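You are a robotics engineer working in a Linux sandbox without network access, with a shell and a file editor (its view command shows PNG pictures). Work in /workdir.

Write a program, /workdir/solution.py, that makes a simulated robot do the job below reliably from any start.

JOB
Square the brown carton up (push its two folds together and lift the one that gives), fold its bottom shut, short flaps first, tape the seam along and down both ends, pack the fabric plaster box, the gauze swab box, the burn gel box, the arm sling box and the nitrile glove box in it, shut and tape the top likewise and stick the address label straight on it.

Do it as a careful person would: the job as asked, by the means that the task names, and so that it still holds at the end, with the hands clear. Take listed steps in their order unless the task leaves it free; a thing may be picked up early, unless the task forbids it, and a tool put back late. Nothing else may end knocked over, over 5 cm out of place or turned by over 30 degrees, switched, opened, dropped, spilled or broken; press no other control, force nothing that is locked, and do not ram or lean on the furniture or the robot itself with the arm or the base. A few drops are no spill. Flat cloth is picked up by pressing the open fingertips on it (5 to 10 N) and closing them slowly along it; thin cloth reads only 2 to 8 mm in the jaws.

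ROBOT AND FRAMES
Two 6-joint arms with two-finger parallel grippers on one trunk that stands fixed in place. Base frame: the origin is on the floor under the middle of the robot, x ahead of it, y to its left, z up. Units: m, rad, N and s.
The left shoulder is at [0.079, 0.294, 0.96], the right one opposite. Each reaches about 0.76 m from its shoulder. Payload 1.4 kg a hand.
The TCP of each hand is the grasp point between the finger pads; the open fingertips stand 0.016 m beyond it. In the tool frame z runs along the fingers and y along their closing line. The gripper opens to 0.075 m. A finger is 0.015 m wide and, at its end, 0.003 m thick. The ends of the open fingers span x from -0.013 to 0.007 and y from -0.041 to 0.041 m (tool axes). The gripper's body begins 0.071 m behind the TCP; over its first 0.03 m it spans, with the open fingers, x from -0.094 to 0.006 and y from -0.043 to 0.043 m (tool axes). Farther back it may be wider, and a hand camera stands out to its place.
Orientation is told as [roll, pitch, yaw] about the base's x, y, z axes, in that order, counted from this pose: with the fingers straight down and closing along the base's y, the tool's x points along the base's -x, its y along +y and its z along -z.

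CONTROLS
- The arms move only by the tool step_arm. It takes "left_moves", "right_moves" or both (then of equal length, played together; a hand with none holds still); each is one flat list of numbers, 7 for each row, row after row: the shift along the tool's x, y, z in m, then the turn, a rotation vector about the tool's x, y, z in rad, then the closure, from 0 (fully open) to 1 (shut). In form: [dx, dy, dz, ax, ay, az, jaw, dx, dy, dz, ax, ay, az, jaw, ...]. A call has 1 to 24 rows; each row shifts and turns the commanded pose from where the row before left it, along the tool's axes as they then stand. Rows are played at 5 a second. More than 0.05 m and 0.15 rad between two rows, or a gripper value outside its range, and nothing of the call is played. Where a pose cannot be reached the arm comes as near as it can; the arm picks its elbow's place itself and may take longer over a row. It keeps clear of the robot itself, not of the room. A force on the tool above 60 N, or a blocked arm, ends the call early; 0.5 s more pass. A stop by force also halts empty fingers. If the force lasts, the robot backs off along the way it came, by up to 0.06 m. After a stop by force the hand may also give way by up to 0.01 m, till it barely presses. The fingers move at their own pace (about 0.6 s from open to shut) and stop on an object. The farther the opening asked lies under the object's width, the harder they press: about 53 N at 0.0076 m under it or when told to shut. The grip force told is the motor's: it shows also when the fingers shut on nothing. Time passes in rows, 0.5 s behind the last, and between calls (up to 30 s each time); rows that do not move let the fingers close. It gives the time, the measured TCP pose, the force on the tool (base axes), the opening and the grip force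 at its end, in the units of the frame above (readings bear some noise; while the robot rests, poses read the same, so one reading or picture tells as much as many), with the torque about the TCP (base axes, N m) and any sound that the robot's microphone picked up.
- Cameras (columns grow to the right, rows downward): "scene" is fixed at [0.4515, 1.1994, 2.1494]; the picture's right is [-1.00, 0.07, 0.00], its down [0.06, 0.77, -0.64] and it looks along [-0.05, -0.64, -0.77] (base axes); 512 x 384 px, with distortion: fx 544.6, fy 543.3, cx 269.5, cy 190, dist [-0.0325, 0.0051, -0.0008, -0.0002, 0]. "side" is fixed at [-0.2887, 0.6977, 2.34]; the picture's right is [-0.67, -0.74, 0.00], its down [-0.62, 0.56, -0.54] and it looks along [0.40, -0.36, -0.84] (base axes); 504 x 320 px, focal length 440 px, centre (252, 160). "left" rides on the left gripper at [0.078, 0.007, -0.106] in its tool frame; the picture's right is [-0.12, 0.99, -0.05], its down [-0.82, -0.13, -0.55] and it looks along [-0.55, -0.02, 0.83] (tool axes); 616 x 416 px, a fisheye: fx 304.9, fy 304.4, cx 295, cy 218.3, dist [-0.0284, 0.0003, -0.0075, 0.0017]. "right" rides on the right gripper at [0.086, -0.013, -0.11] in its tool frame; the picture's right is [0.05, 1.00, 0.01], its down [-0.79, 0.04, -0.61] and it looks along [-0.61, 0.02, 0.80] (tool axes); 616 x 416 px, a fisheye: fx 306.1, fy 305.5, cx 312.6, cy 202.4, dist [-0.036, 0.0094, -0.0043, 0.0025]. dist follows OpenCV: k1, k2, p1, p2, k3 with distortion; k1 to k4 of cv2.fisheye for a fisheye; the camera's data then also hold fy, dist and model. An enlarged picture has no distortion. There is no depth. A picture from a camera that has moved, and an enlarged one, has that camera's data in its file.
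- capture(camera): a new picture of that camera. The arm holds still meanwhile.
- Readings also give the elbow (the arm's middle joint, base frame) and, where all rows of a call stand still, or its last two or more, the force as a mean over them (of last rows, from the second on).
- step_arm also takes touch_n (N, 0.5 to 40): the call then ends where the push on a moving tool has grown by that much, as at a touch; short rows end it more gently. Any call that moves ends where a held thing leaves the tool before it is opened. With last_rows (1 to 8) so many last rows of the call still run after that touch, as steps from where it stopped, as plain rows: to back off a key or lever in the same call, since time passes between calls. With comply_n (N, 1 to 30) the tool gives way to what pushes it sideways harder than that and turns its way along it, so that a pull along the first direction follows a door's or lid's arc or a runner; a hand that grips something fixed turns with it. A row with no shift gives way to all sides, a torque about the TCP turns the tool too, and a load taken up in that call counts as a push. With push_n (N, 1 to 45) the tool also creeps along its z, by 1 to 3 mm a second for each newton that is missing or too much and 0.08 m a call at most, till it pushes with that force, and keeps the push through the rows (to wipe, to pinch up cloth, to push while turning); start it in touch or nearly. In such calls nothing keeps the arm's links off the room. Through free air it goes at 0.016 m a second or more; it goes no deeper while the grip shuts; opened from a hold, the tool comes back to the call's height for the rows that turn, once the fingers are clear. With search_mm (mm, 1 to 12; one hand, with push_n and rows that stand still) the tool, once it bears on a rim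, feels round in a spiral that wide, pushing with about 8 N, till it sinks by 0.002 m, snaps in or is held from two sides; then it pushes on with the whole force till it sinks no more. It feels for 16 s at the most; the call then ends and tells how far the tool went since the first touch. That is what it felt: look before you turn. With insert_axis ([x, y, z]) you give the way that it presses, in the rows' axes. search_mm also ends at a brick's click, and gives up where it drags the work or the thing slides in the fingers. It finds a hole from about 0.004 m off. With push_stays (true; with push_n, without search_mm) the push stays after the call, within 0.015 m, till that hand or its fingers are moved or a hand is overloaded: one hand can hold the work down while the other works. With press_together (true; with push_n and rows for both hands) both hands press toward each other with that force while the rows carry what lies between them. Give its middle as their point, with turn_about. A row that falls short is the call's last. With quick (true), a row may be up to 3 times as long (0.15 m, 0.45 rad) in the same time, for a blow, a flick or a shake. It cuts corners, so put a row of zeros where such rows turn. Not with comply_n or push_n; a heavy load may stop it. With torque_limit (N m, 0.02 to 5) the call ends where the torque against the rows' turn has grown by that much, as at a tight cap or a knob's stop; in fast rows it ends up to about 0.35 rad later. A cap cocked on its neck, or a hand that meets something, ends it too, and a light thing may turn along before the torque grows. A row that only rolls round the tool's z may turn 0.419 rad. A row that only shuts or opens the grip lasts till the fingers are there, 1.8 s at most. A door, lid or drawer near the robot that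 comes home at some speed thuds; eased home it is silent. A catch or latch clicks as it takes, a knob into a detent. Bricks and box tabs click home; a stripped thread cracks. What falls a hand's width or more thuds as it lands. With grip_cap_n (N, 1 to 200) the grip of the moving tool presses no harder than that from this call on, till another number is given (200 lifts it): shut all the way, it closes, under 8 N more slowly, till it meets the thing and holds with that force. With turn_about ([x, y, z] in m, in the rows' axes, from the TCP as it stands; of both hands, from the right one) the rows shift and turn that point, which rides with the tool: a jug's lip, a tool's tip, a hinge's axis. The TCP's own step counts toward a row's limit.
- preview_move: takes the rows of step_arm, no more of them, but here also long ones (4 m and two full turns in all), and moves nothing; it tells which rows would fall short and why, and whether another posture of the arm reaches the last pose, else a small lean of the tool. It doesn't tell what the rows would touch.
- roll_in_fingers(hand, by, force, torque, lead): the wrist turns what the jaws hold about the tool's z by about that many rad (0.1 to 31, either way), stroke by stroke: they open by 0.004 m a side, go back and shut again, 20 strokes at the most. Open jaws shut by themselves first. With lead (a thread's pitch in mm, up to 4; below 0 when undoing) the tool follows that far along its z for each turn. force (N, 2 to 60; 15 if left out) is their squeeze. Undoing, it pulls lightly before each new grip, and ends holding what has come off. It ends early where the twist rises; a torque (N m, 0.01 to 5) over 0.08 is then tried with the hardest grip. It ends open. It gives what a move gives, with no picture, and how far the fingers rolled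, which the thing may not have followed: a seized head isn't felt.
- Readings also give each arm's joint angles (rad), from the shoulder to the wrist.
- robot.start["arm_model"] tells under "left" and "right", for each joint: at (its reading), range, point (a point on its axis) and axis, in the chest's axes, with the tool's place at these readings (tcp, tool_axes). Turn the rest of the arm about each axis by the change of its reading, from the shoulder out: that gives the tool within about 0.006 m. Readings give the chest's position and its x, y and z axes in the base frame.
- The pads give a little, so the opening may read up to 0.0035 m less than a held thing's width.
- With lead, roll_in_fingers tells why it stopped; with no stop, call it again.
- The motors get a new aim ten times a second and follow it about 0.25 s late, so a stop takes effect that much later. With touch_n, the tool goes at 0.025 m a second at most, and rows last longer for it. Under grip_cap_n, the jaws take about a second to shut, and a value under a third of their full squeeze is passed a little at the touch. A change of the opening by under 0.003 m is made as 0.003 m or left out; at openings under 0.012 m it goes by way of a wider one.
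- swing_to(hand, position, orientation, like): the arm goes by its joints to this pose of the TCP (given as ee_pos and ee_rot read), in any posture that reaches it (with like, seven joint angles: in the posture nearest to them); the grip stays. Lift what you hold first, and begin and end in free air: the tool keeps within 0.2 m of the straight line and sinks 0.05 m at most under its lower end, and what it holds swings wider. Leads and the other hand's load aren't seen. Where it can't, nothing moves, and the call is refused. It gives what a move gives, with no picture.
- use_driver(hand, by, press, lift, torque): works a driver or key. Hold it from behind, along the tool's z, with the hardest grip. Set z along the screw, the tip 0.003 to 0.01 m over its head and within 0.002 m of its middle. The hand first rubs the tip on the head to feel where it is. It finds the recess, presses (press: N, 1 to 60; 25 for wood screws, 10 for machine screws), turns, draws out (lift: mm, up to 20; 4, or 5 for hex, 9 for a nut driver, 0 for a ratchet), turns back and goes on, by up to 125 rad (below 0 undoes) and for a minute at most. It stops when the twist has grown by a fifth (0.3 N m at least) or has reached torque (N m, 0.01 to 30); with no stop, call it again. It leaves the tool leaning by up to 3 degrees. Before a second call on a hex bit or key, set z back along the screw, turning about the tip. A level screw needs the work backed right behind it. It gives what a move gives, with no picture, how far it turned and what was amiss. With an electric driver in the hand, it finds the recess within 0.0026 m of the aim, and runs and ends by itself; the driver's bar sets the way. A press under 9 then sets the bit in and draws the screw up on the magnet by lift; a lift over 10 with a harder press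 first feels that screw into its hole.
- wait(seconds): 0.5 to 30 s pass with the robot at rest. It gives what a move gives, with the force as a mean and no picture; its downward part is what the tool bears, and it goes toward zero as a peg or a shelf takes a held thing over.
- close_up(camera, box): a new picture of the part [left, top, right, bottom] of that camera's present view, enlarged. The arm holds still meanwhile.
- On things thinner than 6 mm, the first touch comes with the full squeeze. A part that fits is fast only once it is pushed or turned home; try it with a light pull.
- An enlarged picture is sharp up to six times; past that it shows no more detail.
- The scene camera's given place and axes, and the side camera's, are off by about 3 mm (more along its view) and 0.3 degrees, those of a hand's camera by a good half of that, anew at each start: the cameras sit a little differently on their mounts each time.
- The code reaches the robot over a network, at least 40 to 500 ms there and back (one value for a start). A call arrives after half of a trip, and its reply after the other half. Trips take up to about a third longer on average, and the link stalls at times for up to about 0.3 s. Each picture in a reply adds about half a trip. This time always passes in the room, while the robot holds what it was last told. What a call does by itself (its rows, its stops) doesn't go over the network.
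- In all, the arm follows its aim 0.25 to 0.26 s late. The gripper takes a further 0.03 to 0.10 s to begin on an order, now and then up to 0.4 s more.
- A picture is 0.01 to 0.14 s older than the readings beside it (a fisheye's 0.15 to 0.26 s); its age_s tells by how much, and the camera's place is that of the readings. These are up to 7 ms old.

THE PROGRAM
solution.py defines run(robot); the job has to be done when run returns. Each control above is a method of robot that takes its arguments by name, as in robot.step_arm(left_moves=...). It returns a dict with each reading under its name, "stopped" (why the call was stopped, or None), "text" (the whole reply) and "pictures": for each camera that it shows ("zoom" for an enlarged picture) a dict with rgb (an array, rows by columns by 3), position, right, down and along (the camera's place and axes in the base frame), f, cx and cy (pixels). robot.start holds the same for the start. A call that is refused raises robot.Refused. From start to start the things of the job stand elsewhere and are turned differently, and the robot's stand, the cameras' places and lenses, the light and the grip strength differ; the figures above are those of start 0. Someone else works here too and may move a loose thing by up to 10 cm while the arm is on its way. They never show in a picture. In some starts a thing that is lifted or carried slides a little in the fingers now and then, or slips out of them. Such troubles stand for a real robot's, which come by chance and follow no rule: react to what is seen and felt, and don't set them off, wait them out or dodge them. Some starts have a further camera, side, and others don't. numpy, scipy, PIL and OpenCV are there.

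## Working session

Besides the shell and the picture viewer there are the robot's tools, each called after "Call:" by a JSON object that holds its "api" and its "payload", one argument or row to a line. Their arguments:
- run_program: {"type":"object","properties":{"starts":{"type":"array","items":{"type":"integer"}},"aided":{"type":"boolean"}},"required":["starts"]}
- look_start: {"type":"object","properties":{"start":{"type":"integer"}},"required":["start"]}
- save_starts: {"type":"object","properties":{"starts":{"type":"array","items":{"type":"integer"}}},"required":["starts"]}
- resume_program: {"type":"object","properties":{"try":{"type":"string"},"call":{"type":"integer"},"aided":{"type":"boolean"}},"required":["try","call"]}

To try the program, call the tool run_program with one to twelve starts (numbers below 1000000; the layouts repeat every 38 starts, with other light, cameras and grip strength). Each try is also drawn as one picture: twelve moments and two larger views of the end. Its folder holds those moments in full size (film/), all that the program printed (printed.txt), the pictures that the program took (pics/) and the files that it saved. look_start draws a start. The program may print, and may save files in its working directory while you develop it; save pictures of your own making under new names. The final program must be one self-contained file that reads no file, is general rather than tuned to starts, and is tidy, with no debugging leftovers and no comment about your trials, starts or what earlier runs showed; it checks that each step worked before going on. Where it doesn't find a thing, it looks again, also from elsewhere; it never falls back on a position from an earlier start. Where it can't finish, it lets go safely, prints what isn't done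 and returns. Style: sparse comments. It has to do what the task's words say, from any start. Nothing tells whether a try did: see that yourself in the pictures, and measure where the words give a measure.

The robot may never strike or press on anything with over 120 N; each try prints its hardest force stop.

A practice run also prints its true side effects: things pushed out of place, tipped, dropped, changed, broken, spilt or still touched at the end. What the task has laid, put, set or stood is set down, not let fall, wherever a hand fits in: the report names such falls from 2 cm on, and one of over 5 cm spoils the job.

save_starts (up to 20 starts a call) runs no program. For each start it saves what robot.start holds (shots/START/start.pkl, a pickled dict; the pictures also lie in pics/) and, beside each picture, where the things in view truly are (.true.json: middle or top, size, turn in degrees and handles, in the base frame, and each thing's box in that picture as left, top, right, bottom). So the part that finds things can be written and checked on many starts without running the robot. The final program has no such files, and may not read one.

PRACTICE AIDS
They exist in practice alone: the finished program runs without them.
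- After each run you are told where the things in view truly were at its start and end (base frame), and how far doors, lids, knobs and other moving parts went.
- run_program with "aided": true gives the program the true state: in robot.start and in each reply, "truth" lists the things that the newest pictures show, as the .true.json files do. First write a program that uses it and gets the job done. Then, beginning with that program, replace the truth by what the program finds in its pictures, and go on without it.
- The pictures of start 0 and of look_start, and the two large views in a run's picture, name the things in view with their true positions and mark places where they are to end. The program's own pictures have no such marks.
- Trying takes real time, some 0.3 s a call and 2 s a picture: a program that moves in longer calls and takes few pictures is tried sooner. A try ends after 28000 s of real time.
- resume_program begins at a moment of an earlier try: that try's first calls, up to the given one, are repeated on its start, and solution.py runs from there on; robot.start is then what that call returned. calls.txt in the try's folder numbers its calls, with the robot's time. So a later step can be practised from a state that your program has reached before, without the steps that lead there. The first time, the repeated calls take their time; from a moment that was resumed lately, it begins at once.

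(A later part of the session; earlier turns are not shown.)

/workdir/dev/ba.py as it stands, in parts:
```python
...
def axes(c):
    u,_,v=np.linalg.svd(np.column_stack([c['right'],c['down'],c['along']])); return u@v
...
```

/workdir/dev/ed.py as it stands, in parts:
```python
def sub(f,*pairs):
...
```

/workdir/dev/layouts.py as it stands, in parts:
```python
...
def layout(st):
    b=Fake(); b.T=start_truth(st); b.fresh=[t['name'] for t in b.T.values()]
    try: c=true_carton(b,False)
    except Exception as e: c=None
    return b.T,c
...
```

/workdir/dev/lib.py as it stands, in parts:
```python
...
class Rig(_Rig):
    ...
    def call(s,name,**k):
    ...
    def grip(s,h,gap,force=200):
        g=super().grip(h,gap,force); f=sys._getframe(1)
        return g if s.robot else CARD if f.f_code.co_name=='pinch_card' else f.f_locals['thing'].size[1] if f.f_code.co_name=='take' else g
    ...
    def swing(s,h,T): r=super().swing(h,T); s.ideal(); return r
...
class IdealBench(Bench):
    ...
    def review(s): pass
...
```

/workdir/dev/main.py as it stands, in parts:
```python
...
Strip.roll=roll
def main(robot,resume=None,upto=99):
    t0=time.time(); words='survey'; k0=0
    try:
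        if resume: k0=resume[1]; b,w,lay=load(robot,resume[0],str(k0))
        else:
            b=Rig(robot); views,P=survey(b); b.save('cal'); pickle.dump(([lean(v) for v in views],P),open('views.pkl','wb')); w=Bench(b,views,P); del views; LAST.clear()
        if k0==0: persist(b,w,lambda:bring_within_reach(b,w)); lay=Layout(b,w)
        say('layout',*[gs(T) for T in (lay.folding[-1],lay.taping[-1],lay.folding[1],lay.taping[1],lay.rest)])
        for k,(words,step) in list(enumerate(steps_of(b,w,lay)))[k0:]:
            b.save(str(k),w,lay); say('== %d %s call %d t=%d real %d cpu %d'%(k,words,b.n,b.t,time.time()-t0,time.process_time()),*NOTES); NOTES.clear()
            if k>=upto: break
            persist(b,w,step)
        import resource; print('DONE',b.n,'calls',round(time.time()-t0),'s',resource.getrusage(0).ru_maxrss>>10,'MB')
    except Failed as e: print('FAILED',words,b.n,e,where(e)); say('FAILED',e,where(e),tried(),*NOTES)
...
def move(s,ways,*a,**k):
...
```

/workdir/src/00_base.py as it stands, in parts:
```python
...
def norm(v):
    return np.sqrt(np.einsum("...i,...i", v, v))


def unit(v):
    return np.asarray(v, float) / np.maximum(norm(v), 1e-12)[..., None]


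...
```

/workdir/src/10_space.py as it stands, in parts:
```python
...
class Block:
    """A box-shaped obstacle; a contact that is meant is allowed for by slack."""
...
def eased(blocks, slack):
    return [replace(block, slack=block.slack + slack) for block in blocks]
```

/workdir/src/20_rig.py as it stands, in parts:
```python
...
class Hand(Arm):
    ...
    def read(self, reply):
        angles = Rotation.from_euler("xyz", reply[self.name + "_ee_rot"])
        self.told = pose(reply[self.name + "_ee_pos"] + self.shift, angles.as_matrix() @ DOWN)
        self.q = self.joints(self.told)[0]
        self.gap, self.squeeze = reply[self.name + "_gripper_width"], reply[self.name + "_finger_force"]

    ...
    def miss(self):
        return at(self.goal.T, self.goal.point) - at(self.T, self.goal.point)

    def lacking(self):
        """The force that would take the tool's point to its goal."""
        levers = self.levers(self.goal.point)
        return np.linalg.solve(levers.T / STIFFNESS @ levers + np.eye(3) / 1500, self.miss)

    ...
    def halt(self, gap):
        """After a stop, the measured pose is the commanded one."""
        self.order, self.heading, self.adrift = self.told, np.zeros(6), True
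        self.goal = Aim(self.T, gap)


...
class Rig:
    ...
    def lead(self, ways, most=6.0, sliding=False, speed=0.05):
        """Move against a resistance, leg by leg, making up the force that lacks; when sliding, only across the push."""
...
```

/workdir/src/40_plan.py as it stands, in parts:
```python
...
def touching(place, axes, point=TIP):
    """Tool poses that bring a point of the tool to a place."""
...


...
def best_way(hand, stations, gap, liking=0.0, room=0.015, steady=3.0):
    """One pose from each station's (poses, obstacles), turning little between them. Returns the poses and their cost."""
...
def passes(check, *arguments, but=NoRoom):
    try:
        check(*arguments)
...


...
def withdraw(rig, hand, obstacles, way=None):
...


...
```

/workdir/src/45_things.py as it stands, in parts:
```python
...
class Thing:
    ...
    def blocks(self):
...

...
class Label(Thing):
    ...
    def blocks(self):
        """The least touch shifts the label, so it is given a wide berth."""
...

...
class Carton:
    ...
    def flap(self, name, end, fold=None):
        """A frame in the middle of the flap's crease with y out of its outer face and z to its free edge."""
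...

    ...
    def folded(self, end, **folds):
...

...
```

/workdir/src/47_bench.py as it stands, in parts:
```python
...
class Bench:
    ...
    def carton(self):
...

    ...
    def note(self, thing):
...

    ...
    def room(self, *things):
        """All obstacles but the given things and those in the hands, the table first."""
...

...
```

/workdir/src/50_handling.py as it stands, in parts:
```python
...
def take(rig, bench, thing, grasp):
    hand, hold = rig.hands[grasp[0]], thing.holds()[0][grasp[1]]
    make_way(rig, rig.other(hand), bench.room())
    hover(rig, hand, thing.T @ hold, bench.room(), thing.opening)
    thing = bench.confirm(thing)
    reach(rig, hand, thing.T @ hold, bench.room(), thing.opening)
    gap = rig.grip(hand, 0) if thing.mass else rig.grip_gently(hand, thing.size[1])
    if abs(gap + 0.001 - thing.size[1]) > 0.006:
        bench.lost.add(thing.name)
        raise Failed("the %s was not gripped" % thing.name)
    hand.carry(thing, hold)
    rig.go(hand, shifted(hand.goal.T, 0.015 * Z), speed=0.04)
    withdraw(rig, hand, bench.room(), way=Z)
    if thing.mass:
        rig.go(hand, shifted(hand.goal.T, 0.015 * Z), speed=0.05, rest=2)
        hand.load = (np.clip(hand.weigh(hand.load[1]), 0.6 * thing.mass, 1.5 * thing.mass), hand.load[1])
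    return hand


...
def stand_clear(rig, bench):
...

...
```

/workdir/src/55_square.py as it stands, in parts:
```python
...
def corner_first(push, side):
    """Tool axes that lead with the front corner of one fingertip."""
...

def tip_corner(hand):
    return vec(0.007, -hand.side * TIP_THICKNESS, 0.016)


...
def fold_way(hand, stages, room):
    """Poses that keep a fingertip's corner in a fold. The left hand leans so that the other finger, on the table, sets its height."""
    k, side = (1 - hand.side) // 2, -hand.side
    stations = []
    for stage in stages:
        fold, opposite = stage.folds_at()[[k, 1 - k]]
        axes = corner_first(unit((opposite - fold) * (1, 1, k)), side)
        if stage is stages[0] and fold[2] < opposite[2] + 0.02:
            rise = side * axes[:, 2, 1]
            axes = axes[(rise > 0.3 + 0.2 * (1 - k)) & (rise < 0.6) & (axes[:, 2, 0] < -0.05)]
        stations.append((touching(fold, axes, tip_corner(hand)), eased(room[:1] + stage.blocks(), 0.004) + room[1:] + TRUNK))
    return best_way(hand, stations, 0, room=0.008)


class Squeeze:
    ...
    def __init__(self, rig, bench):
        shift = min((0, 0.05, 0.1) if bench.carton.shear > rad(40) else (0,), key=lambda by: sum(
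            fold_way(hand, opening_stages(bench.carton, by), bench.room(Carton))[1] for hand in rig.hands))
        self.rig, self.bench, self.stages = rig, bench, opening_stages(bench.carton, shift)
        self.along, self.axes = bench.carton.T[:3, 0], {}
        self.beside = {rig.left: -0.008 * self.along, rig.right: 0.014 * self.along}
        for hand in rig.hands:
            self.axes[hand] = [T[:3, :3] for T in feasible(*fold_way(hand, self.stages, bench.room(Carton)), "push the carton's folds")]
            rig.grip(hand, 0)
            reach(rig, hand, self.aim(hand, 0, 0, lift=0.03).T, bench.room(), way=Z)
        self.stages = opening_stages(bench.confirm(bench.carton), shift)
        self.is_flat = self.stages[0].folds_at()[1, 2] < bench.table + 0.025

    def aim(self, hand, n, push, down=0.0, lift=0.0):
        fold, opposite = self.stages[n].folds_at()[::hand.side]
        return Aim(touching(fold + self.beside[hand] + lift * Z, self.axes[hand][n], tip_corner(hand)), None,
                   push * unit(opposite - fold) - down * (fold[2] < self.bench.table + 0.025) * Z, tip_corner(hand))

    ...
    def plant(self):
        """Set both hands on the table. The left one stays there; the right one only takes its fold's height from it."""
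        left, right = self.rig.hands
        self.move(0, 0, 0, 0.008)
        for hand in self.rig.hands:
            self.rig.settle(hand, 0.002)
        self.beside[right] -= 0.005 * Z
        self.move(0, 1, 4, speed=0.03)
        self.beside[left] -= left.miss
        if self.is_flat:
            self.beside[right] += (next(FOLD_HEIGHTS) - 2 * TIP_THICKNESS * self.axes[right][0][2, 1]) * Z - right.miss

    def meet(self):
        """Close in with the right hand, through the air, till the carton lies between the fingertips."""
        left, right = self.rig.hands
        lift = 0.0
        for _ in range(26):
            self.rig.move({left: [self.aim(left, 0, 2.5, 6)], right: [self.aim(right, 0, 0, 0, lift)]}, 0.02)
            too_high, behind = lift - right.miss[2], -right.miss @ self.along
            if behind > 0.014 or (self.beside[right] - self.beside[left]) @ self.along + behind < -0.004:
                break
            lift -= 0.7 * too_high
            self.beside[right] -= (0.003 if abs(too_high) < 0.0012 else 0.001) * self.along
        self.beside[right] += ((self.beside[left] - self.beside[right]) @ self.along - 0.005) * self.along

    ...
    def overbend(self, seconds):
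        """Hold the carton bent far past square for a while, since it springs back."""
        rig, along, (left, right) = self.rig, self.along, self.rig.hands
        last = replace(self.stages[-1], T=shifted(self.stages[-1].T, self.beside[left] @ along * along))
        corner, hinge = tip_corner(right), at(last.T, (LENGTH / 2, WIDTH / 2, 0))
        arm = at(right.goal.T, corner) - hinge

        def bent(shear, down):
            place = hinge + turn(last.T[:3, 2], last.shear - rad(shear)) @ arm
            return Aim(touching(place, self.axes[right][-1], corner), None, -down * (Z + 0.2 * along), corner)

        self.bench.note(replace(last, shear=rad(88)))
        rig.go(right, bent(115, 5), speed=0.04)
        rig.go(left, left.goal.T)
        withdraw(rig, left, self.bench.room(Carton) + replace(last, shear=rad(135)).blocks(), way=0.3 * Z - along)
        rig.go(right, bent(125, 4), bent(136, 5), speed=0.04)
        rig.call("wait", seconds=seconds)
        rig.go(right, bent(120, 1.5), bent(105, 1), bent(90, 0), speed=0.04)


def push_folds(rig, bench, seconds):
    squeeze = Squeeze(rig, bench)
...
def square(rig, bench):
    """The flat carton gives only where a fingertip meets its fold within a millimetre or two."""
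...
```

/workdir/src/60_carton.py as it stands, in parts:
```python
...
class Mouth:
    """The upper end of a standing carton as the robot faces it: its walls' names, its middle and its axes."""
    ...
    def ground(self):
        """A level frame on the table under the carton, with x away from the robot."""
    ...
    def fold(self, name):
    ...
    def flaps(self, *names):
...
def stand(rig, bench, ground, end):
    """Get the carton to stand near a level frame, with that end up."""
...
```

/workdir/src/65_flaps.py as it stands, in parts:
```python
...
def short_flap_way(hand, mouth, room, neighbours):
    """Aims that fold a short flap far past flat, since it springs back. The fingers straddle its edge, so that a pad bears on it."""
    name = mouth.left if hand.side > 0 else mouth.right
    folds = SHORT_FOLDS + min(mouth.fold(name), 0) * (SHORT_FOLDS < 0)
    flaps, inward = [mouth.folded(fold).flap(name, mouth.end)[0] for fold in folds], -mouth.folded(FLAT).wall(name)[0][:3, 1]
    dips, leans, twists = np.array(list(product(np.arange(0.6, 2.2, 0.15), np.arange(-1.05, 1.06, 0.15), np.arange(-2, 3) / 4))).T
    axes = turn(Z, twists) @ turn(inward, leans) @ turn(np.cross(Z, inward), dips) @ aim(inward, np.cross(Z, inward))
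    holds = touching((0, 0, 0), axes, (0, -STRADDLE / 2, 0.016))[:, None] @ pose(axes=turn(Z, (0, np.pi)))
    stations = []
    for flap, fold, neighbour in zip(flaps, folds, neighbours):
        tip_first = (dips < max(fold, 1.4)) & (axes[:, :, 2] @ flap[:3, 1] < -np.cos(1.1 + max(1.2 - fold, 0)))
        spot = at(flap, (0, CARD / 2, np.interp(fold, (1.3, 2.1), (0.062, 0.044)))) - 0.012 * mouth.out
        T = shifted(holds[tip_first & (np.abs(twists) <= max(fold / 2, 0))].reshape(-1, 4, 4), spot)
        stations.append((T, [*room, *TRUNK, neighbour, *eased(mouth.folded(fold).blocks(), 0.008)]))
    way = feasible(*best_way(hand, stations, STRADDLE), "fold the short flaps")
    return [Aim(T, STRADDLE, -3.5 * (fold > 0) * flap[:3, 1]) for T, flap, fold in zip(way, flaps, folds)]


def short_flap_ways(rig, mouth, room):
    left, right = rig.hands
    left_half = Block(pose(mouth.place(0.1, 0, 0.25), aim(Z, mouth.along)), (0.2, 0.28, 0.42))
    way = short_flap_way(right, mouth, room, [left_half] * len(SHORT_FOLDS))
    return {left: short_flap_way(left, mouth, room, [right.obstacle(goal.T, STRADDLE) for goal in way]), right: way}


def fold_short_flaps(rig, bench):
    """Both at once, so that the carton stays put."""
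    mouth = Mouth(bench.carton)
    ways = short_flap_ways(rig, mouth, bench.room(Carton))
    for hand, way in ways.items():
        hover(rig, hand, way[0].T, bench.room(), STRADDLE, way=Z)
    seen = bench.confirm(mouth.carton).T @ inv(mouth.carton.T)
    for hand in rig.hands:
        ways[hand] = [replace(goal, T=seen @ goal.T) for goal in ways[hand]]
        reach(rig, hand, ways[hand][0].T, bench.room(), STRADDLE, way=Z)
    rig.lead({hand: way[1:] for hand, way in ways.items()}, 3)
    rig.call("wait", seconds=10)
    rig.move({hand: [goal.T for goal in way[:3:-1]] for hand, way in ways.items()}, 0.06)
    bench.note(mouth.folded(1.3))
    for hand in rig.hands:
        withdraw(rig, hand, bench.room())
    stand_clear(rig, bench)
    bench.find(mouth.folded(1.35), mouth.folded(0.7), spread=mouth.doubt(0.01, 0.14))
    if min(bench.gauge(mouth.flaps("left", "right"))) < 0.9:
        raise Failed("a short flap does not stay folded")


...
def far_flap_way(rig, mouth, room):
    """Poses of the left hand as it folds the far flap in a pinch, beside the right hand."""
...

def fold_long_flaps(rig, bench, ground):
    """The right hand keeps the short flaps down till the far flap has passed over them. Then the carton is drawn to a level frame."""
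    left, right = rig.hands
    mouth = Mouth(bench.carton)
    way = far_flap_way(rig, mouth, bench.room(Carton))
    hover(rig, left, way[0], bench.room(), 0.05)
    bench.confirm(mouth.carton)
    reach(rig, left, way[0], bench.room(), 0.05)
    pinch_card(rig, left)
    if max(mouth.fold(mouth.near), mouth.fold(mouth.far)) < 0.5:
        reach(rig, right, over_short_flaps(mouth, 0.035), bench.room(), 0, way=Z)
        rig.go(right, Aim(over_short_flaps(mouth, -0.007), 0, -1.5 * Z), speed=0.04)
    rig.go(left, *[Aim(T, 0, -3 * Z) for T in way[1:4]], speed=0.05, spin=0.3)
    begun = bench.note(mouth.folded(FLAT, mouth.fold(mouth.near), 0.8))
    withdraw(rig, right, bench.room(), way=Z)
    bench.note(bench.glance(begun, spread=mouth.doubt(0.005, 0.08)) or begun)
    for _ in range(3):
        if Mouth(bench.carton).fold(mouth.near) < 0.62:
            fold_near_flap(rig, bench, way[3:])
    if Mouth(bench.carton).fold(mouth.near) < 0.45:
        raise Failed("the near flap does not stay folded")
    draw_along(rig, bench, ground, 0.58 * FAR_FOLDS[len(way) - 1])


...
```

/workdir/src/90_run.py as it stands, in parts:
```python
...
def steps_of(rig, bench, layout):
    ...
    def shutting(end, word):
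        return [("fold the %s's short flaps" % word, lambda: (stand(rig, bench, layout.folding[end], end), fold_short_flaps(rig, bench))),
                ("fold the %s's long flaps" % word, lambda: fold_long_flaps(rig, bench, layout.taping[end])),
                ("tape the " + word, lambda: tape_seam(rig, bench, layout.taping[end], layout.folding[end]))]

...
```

```bash
cd /workdir && sed -n 1,94p src/40_plan.py; cat dev/ed.py; sed -n '/def tape_seam/,$p' src/70_tape.py; grep -n "tip_corner" dev/*.py | cut -c1-80
```

```text
# ---------------------------------------------------------------- planning

TRUNK = [Block(pose((-0.07, 0, 0.86)), (0.44, 0.9, 0.1)), Block(pose((-0.07, 0, 0.45)), (0.36, 0.36, 0.8)),
         Block(pose((-0.044, 0.01, 1.3)), (0.08, 0.09, 0.8))]


def all_axes(step=0.22):
    """Tool axes spread evenly over the directions from straight down to a little above level."""
    out = []
    for tilt in np.arange(0, 1.75, step):
        for bearing in np.linspace(0, 2 * np.pi, max(1, round(2 * np.pi * np.sin(tilt) / step)), endpoint=False):
            lean = turn(turn(Z, bearing) @ Y, -tilt) @ DOWN
            out += list(lean @ turn(Z, np.arange(20) * np.pi / 10))
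    return np.array(out)


ANY_AXES = all_axes()


def facing(direction, within):
    return ANY_AXES[ANY_AXES[:, :, 2] @ unit(direction) > np.cos(within)]


def clinging(lean):
    """Tool axes whose fingertips do not slip on a level face, as the fingers' smooth front edges do."""
    axes = facing(-Z, lean)
    return axes[np.abs(axes[:, 2, 0]) < 0.5]


def touching(place, axes, point=TIP):
    """Tool poses that bring a point of the tool to a place."""
    return pose(place, axes) @ pose(-np.asarray(point))


def pinches(places, closing, step=0.12):
    """Tool poses at the places that close along a direction."""
    axes = aim(closing, vec(0.31, 0.47, 0.83))[:, [1, 2, 0]] @ turn(Y, np.arange(0, 2 * np.pi, step))
    axes = np.vstack([axes, axes @ turn(Z, np.pi)])
    return pose(np.reshape(places, (-1, 1, 3)), axes).reshape(-1, 4, 4)


def unease(hand, T, obstacles, gap, room=0.015):
    """Cost of tool poses for being near joint limits or obstacles; over 100 where they cannot be taken."""
    if T.size > 16 * 6000 and len(T) > 1:
        return np.concatenate([unease(hand, part, obstacles, gap, room) for part in np.array_split(T, 2)])
    q, margin = hand.joints(T)
    cost = np.where(margin > 0.05, 0.03 / np.maximum(margin, 0.05) ** 1.5 + 0.05 * norm(q[..., 4:]) ** 2, 1e4)
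    usable = cost < 100
    if obstacles and usable.any():
        clear = hand.clearance(q[usable], obstacles, gap, room)
        cost[usable] += 4 * (1 - clear / room) ** 2 + 100 * (clear < 0)
    return cost


def best_way(hand, stations, gap, liking=0.0, room=0.015, steady=3.0):
    """One pose from each station's (poses, obstacles), turning little between them. Returns the poses and their cost."""
    total, trail, last = None, [], None
    for T, obstacles in stations:
        if not len(T):
            return [], np.inf
        cost = unease(hand, T, obstacles, gap, room) + liking
        keep = np.argsort(cost)[:400]
        T, cost = T[keep], cost[keep]
        if last is None:
            total, back = cost, None
        else:
            turning = cdist(T[:, :3, :3].reshape(-1, 9), last[:, :3, :3].reshape(-1, 9)) / np.sqrt(2)
            through = total + steady * turning * (1 + 3 * turning)
            total, back = cost + through.min(axis=1), through.argmin(axis=1)
        trail.append((T, back))
        last = T
    k, way = total.argmin(), []
    for T, back in trail[::-1]:
        way.append(T[k])
        k = None if back is None else back[k]
    return way[::-1], total.min()


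def feasible(plan, cost, what):
    if cost >= 100:
        raise NoRoom("there is no room to " + what)
    return plan


def passes(check, *arguments, but=NoRoom):
    try:
        check(*arguments)
    except but:
        return False
    return True


def sub(f,*pairs):
    import glob
    f=f if '/' in f else glob.glob('/workdir/src/'+f+'*')[0]; s=open(f).read()
    for a,b in zip(pairs[::2],pairs[1::2]):
        if '...' in a and s.count(a)==0:
            p,q=a.split('.....'); assert s.count(p)==1,(f,p,s.count(p)); i=s.index(p); j=s.index(q,i+len(p))+len(q); s=s[:i]+b+s[j:]
        else:
            assert s.count(a)==1,(f,a,s.count(a)); s=s.replace(a,b)
    open(f,'w').write(s)
def tape_seam(rig, bench, ground, by_way_of):
    mouth = Mouth(bench.carton)
    if mouth.end not in bench.carton.taped:
        if not (passes(check_taping, rig, Mouth(mouth.folded(FLAT, FLAT, FLAT)), bench.room(Carton, GUN), 100)
                or passes(draw_again, rig, bench, ground)):
            slide(rig, bench, lambda grounds: 100 * effort(grounds, by_way_of))
            draw_again(rig, bench, ground)
        lay_strip(rig, bench)
        put_back(rig, bench, rig.right, TAPING_GRASPS)
    sprung = replace(Mouth(bench.carton).folded(1.45, 0.85, 0.6), taped=bench.carton.taped - {mouth.end})
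    if mouth.end not in bench.find(bench.carton, sprung).taped:
        raise Failed("the tape did not take all along the seam")
dev/main.py:59:        P=[at(h.T,tip_corner(h)) for h in s.hands]
dev/main.py:62:        say(s.n,'SQ',name,*['%s gap %.1f h %.1f ac %.0f F %.1f,%.
dev/x_sq.py:14:        rig.grip(h,0.03); corners[h]=tip_corner(h,rig.grip(h,gap)
```

```bash
cd /workdir && cp -r src /tmp/src_ctx20 && cd dev && cat > t1.py <<'E'
from ed import sub
sub('65','''    name = mouth.left if hand.side > 0 else mouth.right
    folds = SHORT_FOLDS + min(mouth.fold(name), 0) * (SHORT_FOLDS < 0)
''','''    (name, other), fading = (mouth.left, mouth.right)[::hand.side], np.linspace(1, 0, len(SHORT_FOLDS))
    folds = SHORT_FOLDS + mouth.fold(name) * fading
    # The flap that is ahead is pushed nearer its crease, or the carton would slide its way.
    ahead = np.clip((mouth.fold(name) - max(mouth.fold(other), 0)) * fading, 0, 0.7)
    levers = np.interp(folds, (1.3, 2.1), (0.06, 0.044)) * (1 - 0.7 * ahead)
    # An open tube tends back toward flat, which jams the flaps; fingers that start nearer its folds and move across keep it square.
    skews = np.clip(0.055 * (rad(94) - mouth.carton.shear), 0, 0.008) * (mouth.end == BOTTOM) * np.interp(fading, (0.6, 0.9), (0, 1))
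''',
'''    for flap, fold, neighbour in zip(flaps, folds, neighbours):''','''    for flap, fold, lever, skew, neighbour in zip(flaps, folds, levers, skews, neighbours):''',
'''at(flap, (0, CARD / 2, np.interp(fold, (1.3, 2.1), (0.062, 0.044))))''','''at(flap, (-skew, CARD / 2, lever))''',
'''    return [Aim(T, STRADDLE, -3.5 * (fold > 0) * flap[:3, 1]) for T, flap, fold in zip(way, flaps, folds)]''',
'''    return [Aim(T, STRADDLE, -push * flap[:3, 1]) for T, flap, push in zip(way, flaps, 3.5 * (fading < 1) * (1 + ahead))]''',
'''    rig.lead({hand: way[1:] for hand, way in ways.items()}, 3).....stand_clear(rig, bench)
''','''    done = rig.lead({hand: way[1:] for hand, way in ways.items()}, 3, lag=0.03)
    rig.call("wait", seconds=10)
    rig.move({hand: [goal.T for goal in way[done:2:-1] + way[2:3]] for hand, way in ways.items()}, 0.06)
    bench.note(mouth.folded(1.3))
    for hand in rig.hands:
        withdraw(rig, hand, bench.room() + [Block(mouth.ground(), 2 * vec(HALF_WIDTH, LENGTH, mouth.middle[2] + 0.06 - bench.table))], way=Z)
    stand_clear(rig, bench)
''',
'''mouth.flaps("left", "right"))) < 0.9:''','''mouth.flaps("left", "right"))) < (1.1 if mouth.end == BOTTOM else 0.9):''',
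'''def fold_long_flaps(rig, bench, ground):''','''def fold_long_flaps(rig, bench, ground, by_way_of):''',
'''    left, right = rig.hands
    mouth = Mouth(bench.carton)
    way = far_flap_way(rig, mouth, bench.room(Carton))
''','''    left, right = rig.hands
    if not passes(far_flap_way, rig, Mouth(bench.carton), bench.room(Carton)):
        stand(rig, bench, by_way_of, Mouth(bench.carton).end)
    mouth = Mouth(bench.carton)
    way = far_flap_way(rig, mouth, bench.room(Carton))
''')
sub('90','fold_long_flaps(rig, bench, layout.taping[end])','fold_long_flaps(rig, bench, layout.taping[end], layout.folding[end])')
sub('20','''    def lead(self, ways, most=6.0, sliding=False, speed=0.05):.....extra[hand] += 0.8 * hand.lacking()
''','''    def lead(self, ways, most, sliding=False, lag=np.inf):
        """Move against a resistance, making up the force that lacks (when sliding, across the push). Returns the legs done within a lag."""
        extra, done = {hand: np.zeros(3) for hand in ways}, 0
        for done, aims in enumerate(zip(*ways.values()), 1):
            for hand, goal in zip(ways, aims):
                extra[hand] -= sliding * unit(goal.push) * (extra[hand] @ unit(goal.push))
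                extra[hand] *= most / max(norm(extra[hand]), most)
            self.move({hand: [replace(goal, push=goal.push + extra[hand])] for hand, goal in zip(ways, aims)}, 0.05)
            for hand in ways:
                extra[hand] += 0.8 * hand.lacking()
            if all(norm(hand.miss) > lag for hand in ways):
                break
        return done
''')
sub('55','''def tip_corner(hand):
    return vec(0.007, -hand.side * TIP_THICKNESS, 0.016)
''','''def astride(along):
    """Tool axes with one fingertip over the upper wall and the other beside the right one."""
    return ANY_AXES[(ANY_AXES[:, :, 1] @ along < -0.75) & (np.abs(ANY_AXES[:, 2, 1] - 0.5) < 0.1) & (ANY_AXES[:, 2, 2] < -0.5)]


def fold_touch(hand, carton):
    """The opening and the tool's point that meets the fold: a fingertip's corner, or, once the fold is raised, one between the fingers."""
    if hand.side < 0 and carton.shear > rad(40):
        return 0.04, vec(0, -0.008, 0.004)
    return 0.0, vec(0.007, -hand.side * TIP_THICKNESS, 0.016)
''',
'''    """Poses that keep a fingertip's corner in a fold. The left''','''    """Poses that keep a hand at its fold. The left''',
'''    k, side = (1 - hand.side) // 2, -hand.side
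''','''    k, side, (gap, point) = (1 - hand.side) // 2, -hand.side, fold_touch(hand, stages[0])
''',
'''        axes = corner_first(unit''','''        axes = astride(stage.T[:3, 0]) if gap else corner_first(unit''',
'''(touching(fold, axes, tip_corner(hand)), eased(room[:1] + stage.blocks(), 0.004) + room[1:] + TRUNK))
    return best_way(hand, stations, 0, room=0.008)''','''(touching(fold, axes, point), eased(room[:1] + stage.blocks(), 0.004 + gap / 5) + room[1:] + TRUNK))
    return best_way(hand, stations, gap, room=0.008)''',
'''        self.along, self.axes = bench.carton.T[:3, 0], {}
''','''        self.along, self.axes, self.points = bench.carton.T[:3, 0], {}, {}
''',
'''            rig.grip(hand, 0)
''','''            gap, self.points[hand] = fold_touch(hand, bench.carton)
            rig.grip(hand, gap)
''',
'''self.axes[hand][n], tip_corner(hand)), None,''','''self.axes[hand][n], self.points[hand]), None,''',
''' * Z, tip_corner(hand))''',''' * Z, self.points[hand])''',
'''        self.beside[right] -= 0.005 * Z
''','''        self.beside[right] -= 0.005 * Z * self.is_flat
''',
'''        for _ in range(26):''','''        for _ in range(0 if right.goal.gap else 26):''',
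'''corner, hinge = tip_corner(right), at''','''corner, hinge = self.points[right], at''',
'''        rig.go(right, bent(115, 5), speed=0.04)
        rig.go(left, left.goal.T).....speed=0.04)
        rig.call("wait", seconds=seconds)
        rig.go(right, bent(120, 1.5), bent(105, 1), bent(90, 0), speed=0.04)
''','''        rig.go(right, bent(115, 5), speed=0.04)
        if right.miss[2] < 0.016 + right.goal.gap:
            rig.go(left, left.goal.T)
            withdraw(rig, left, self.bench.room(Carton) + replace(last, shear=rad(135)).blocks(), way=0.3 * Z - along)
            rig.go(right, bent(125, 4), bent(136, 5), speed=0.04)
            rig.call("wait", seconds=seconds)
            rig.go(right, bent(120, 1.5), speed=0.04)
        rig.go(right, bent(105, 1), bent(90, 0), speed=0.04)
''')
sub('/workdir/dev/main.py',"P=[at(h.T,tip_corner(h))","tip_corner=q.points.get; P=[at(h.T,tip_corner(h))")
E
python3 t1.py; cd ..; grep -h " overbend:12[25]" runs/13[2-7]_*/who.txt | sed 's/.*overbend:/ /;s/<.*e\[/ e[/' | tr -s ' ' | paste - - | tr '\n' ';'; dev/sol 'resume=("137_start254",5),upto=6'
```

```text
 125 e[0 2 0]	 125 e[1 0 5]; 125 e[4 1 2]	 125 e[ 1 -1 0]; 125 e[-2 -1 -5]	 125 e[-1 0 3]; 125 e[-1 -1 -1]	 125 e[-3 -3 1]; 125 e[0 1 5]	 125 e[ 2 -1 -1]; 125 e[-2 -1 -2]	 125 e[-2 1 0]; 125 e[1 1 1]	 125 e[-2 -1 0]; 125 e[ 0 0 -4]	 125 e[0 0 5]; 125 e[0 2 3]	 125 e[ 0 2 -1]; 122 e[1 1 3]	 125 e[11 14 27]; 122 e[2 7 3]	 125 e[ 6 15 -5]; 122 e[ 0 -2 0]	 125 e[-3 -4 -5]; 122 e[-2 1 1]	 125 e[5 9 9]; 122 e[1 6 2]	 125 e[ 5 11 -3]; 122 e[2 9 0]	 125 e[ 2 8 -3]; 122 e[2 3 6]	 125 e[-6 5 -5]; 122 e[1 3 0]	 125 e[19 19 38]; 122 e[ 6 20 22]	 125 e[18 14 31]; 122 e[13 22 33]	 125 e[18 18 33]; 122 e[12 21 39]	 125 e[ 6 32 38]; 122 e[4 0 4]	 125 e[-1 -2 -5]; 122 e[ 3 -1 6]	 125 e[-4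 -1 -6]; 122 e[1 4 0]	 125 e[ 3 6 -5]; 122 e[-3 1 0]	 125 e[-1 0 -6]; 122 e[3 3 8]	 125 e[-3 -2 -5]; 122 e[-2 2 -4]	 125 e[ 1 4 -3]; 122 e[2 1 3]	 125 e[ 3 4 -3]; 122 e[ 5 -1 0]	 125 e[ 9 3 -4];import ok
```

Call:
{"api": "resume_program", "payload": {
  "try": "137_start254",
  "call": 242,
  "aided": true
}}

```text
start 254: the program ran to its end; ended at 485 s after 39 calls; force stops 0; side effects: none; picture: runs/144_start254/film.png
truly, at the start (base frame, m): brown carton middle [0.501, 0.252, 0.735], turned -82.0 degrees; fabric plaster box middle [0.548, -0.244, 0.744], turned -94.0 degrees; brown carton inside top [0.457, 0.245, 0.811], turned -82.0 degrees; gauze swab box middle [0.281, 0.517, 0.75], turned 73.0 degrees; burn gel box middle [0.292, 0.386, 0.746], turned -72.0 degrees; arm sling box middle [0.759, -0.255, 0.746], turned -61.0 degrees; nitrile glove box middle [0.384, 0.437, 0.747], turned -130.0 degrees; address label middle [0.552, 0.501, 0.807], turned -81.0 degrees; brown carton back bottom flap middle [0.433, 0.091, 0.743], turned to 0.0 degrees (shut 90.0, open 0.0); brown carton left bottom flap middle [0.412, 0.275, 0.741], turned to 0.0 degrees (shut 90.0, open 0.0); brown carton front bottom flap middle [0.413, 0.24, 0.735], turned to 0.0 degrees (shut 90.0, open 0.0); brown carton left wall middle [0.496, 0.287, 0.741], turned to 2.0 degrees (shut 90.0, open 0.0); brown carton back wall middle [0.521, 0.103, 0.743], turned to 178.0 degrees (shut 90.0, open 0.0); label feeder middle [0.587, 0.506, 0.77], turned -81.0 degrees; brown carton left top flap middle [0.58, 0.298, 0.741], turned to 0.0 degrees (shut 90.0, open 0.0); red tape gun middle [0.573, -0.06, 0.761], turned -42.0 degrees
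truly, at the end (base frame, m): brown carton middle [0.553, 0.105, 0.859], turned 125.0 degrees; fabric plaster box middle [0.694, -0.253, 0.744], turned 165.0 degrees; brown carton inside top [0.491, 0.06, 0.903], turned 125.0 degrees; gauze swab box middle [0.281, 0.517, 0.75], turned 73.0 degrees; burn gel box middle [0.292, 0.386, 0.746], turned -72.0 degrees; arm sling box middle [0.623, -0.295, 0.746], turned -60.0 degrees; nitrile glove box middle [0.384, 0.437, 0.747], turned -130.0 degrees; address label middle [0.552, 0.501, 0.807], turned -81.0 degrees; brown carton right wall middle [0.428, 0.149, 0.859], turned to 92.3 degrees (shut 90.0, open 0.0); red tape gun middle [0.448, -0.231, 0.761], turned -44.0 degrees
truly, parts that move: brown carton back bottom flap turns from 90 (shut) to 0 (open) degrees: 0 at the start, -2.5 to 0 on the way, -1.5 at the end; brown carton left bottom flap turns from 90 (shut) to 0 (open) degrees: 0 at the start, 0 to 145.9 on the way, 88.3 at the end; brown carton front bottom flap turns from 90 (shut) to 0 (open) degrees: 0 at the start, 0 to 0 on the way, 0 at the end; brown carton left wall turns from 90 (shut) to 0 (open) degrees: 2 at the start, 2 to 93.4 on the way, 92.3 at the end; brown carton back wall turns from 90 (shut) to 0 (open) degrees: 178 at the start, 86.6 to 178 on the way, 87.7 at the end; brown carton left top flap turns from 90 (shut) to 0 (open) degrees: 0 at the start, 0 to 0 on the way, 0 at the end; brown carton right bottom flap turns from 90 (shut) to 0 (open) degrees: 0 at the start, 0 to 141.5 on the way, 85.4 at the end; brown carton right wall turns from 90 (shut) to 0 (open) degrees: 90.4 at the start, 88.6 to 93.4 on the way, 92.3 at the end
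DONE 281 calls 63 s 153 MB
```

```bash
cd /workdir && dev/tru 144_start254 258 300 | grep -v "reach\|travel"
```

```text
261 fold_short_flaps:55 sh=89 lb=8 rb=11 mid [496 57 911] yaw 33 tilt 0 |l[45 -15 70][104 -15 56] F[2.6 0.2 -1.3] |r[-101 -12 50][-56 -39 78] F[-2.8 -0.6 -0.3]
262 fold_short_flaps:55 sh=89 lb=12 rb=15 mid [497 57 911] yaw 34 tilt 0 |l[41 -15 67][100 -15 55] F[3.9 0.3 1.4] |r[-97 -12 49][-49 -37 76] F[-3.6 -0.9 -0. ]
263 fold_short_flaps:55 sh=88 lb=23 rb=35 mid [498 58 911] yaw 35 tilt 0 |l[20 -17 59][79 -15 45] F[2.2 0.7 0.4] |r[-87 -12 47][-39 -37 72] F[-4.6 -0.7 1.8]
264 fold_short_flaps:55 sh=88 lb=47 rb=49 mid [498 58 911] yaw 35 tilt 0 |l[9 -17 49][67 -15 35] F[2.2 0.2 2.8] |r[-68 -11 34][-20 -38 60] F[-3.6 0.2 1.8]
265 fold_short_flaps:55 sh=88 lb=63 rb=66 mid [498 58 911] yaw 35 tilt 0 |l[-1 -17 34][58 -15 20] F[1. 0.1 3.6] |r[-59 -11 23][-11 -38 48] F[-3. 1.1 1.7]
266 fold_short_flaps:55 sh=89 lb=80 rb=82 mid [497 57 911] yaw 34 tilt 0 |l[-7 -15 17][52 -14 3] F[-1.1 0. 2.3] |r[-54 -11 8][-7 -34 38] F[-2.6 1. 3.5]
267 fold_short_flaps:55 sh=89 bb=-2 lb=94 rb=97 mid [496 57 911] yaw 34 tilt 0 |l[-5 -14 2][53 -13 -12] F[-3.5 0.1 1.6] |r[-54 -12 -4][-8 -35 26] F[-1.3 0.8 3.6]
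268 fold_short_flaps:55 sh=91 lb=115 rb=112 mid [493 56 911] yaw 33 tilt 0 |l[6 -11 -9][64 -12 -23] F[-5.4 0.3 1.3] |r[-58 -12 -24][-7 -28 4] F[0.6 0.9 2.7]
269 fold_short_flaps:55 sh=93 lb=134 rb=130 mid [490 58 911] yaw 33 tilt 0 |l[18 -11 -20][77 -12 -32] F[-5.3 0.3 1.7] |r[-70 -14 -37][-15 -26 -17] F[1.9 -0.3 2.3]
270 fold_short_flaps:55 sh=93 lb=145 rb=140 mid [490 58 911] yaw 33 tilt 0 |l[23 -11 -25][82 -12 -38] F[-5.1 0.2 1.6] |r[-77 -14 -44][-18 -22 -31] F[2.7 -0.2 0.4]
272 fold_short_flaps:57 sh=92 lb=88 rb=85 mid [492 58 911] yaw 35 tilt 0 |l[34 -13 65][93 -11 52] F[0.1 -0.1 -0.3] |r[-95 -6 52][-47 -32 79] F[0. 0.1 -0.3]
273 withdraw:187 sh=92 lb=88 rb=85 mid [492 58 911] yaw 35 tilt 0 |l[35 -12 109][94 -10 96] F[-0.2 0.3 0.5]
274 withdraw:187 sh=92 lb=88 rb=85 mid [493 58 911] yaw 35 tilt 0 |r[-94 -8 97][-47 -34 125] F[-0. 0. -0.1]
```

```bash
cd /workdir/dev && cat > t1.py <<'E'
from ed import sub
sub('55','''        if right.miss[2] < 0.016 + right.goal.gap:.....bent(90, 0), speed=0.04)
''','''        rig.go(left, left.goal.T)
        withdraw(rig, left, self.bench.room(Carton) + replace(last, shear=rad(135)).blocks(), way=0.3 * Z - along)
        rig.go(right, bent(125, 4), bent(136, 5), speed=0.04)
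        rig.call("wait", seconds=seconds)
        rig.go(right, bent(120, 1.5), bent(105, 1), bent(90, 0), speed=0.04)
''')
sub('/workdir/dev/main.py',"def main(robot,resume=None,upto=99):","def main(robot,resume=None,upto=99,review=False):",
"""        if k0==0: persist""","""        if review:
            for h in b.hands: h.read(robot.start); h.halt(h.gap); b.swing(h,h.park)
            w.review()
        if k0==0: persist""")
E
python3 t1.py; cd ..; dev/sol 'resume=("137_start187",5),upto=6,review=True'
```

```text
import ok
```

Call:
{"api": "resume_program", "payload": {
  "try": "137_start187",
  "call": 305,
  "aided": true
}}

```text
start 187: the program ran to its end; ended at 952 s after 321 calls; force stops 0; side effects: none; picture: runs/145_start187/film.png
truly, at the start (base frame, m): brown carton middle [0.508, 0.161, 0.75], turned -75.0 degrees; fabric plaster box middle [0.508, -0.338, 0.761], turned -114.0 degrees; brown carton inside top [0.465, 0.149, 0.827], turned -75.0 degrees; gauze swab box middle [0.424, 0.501, 0.766], turned 15.0 degrees; burn gel box middle [0.625, -0.316, 0.763], turned -109.0 degrees; arm sling box middle [0.577, 0.506, 0.763], turned 18.0 degrees; nitrile glove box middle [0.45, 0.351, 0.764], turned 92.0 degrees; address label middle [0.667, 0.426, 0.823], turned -89.0 degrees; brown carton back bottom flap middle [0.461, -0.007, 0.759], turned to 0.0 degrees (shut 90.0, open 0.0); brown carton right bottom flap middle [0.474, -0.04, 0.753], turned to -0.0 degrees (shut 90.0, open 0.0); brown carton front bottom flap middle [0.422, 0.138, 0.75], turned to 0.0 degrees (shut 90.0, open 0.0); brown carton left bottom flap middle [0.417, 0.172, 0.756], turned to 0.0 degrees (shut 90.0, open 0.0); brown carton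 back wall middle [0.547, 0.016, 0.759], turned to 178.0 degrees (shut 90.0, open 0.0); brown carton left wall middle [0.499, 0.194, 0.756], turned to 2.0 degrees (shut 90.0, open 0.0); brown carton back top flap middle [0.633, 0.039, 0.759], turned to 0.0 degrees (shut 90.0, open 0.0); red tape gun middle [0.608, -0.162, 0.777], turned -10.0 degrees
truly, at the end (base frame, m): brown carton middle [0.547, 0.119, 0.875], turned 114.0 degrees; fabric plaster box middle [0.701, -0.353, 0.761], turned 150.0 degrees; brown carton inside top [0.477, 0.088, 0.919], turned 114.0 degrees; gauze swab box middle [0.424, 0.501, 0.766], turned 15.0 degrees; burn gel box middle [0.625, -0.316, 0.763], turned -109.0 degrees; arm sling box middle [0.577, 0.506, 0.763], turned 18.0 degrees; nitrile glove box middle [0.473, 0.42, 0.764], turned 105.0 degrees; address label middle [0.667, 0.426, 0.823], turned -89.0 degrees; brown carton right wall middle [0.429, 0.197, 0.875], turned to 84.9 degrees (shut 90.0, open 0.0); brown carton right bottom flap middle [0.437, 0.173, 0.951], turned to 40.2 degrees (shut 90.0, open 0.0); red tape gun middle [0.469, -0.328, 0.777], turned -60.0 degrees; brown carton right top flap middle [0.429, 0.197, 0.79], turned to -0.0 degrees (shut 90.0, open 0.0)
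truly, parts that move: brown carton back bottom flap turns from 90 (shut) to 0 (open) degrees: 0 at the start, -2.5 to 0.7 on the way, -1.1 at the end; brown carton right bottom flap turns from 90 (shut) to 0 (open) degrees: -0 at the start, -0 to 81.5 on the way, 40.2 at the end; brown carton front bottom flap turns from 90 (shut) to 0 (open) degrees: 0 at the start, -0.4 to 0.2 on the way, -0.4 at the end; brown carton left bottom flap turns from 90 (shut) to 0 (open) degrees: 0 at the start, 0 to 21 on the way, 7 at the end; brown carton back wall turns from 90 (shut) to 0 (open) degrees: 178 at the start, 90.1 to 178 on the way, 95.1 at the end; brown carton left wall turns from 90 (shut) to 0 (open) degrees: 2 at the start, 2 to 89.9 on the way, 84.9 at the end; brown carton back top flap turns from 90 (shut) to 0 (open) degrees: 0 at the start, -3 to 0.1 on the way, -0.8 at the end; brown carton left top flap turns from 90 (shut) to 0 (open) degrees: 0 at the start, 0 to 0 on the way, 0 at the end
trouble: a short flap does not stay folded
  331 fold_short_flaps:64<persist:29
trouble: a short flap does not stay folded
  384 fold_short_flaps:64<persist:29
trouble: a short flap does not stay folded
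  437 fold_short_flaps:64<persist:29
trouble: a short flap does not stay folded
  517 fold_short_flaps:64<persist:29
trouble: a short flap does not stay folded
  568 fold_short_flaps:64<persist:29
FAILED fold the bottom's short flaps 574 a short flap does not stay folded fold_short_flaps:64<persist:29
```

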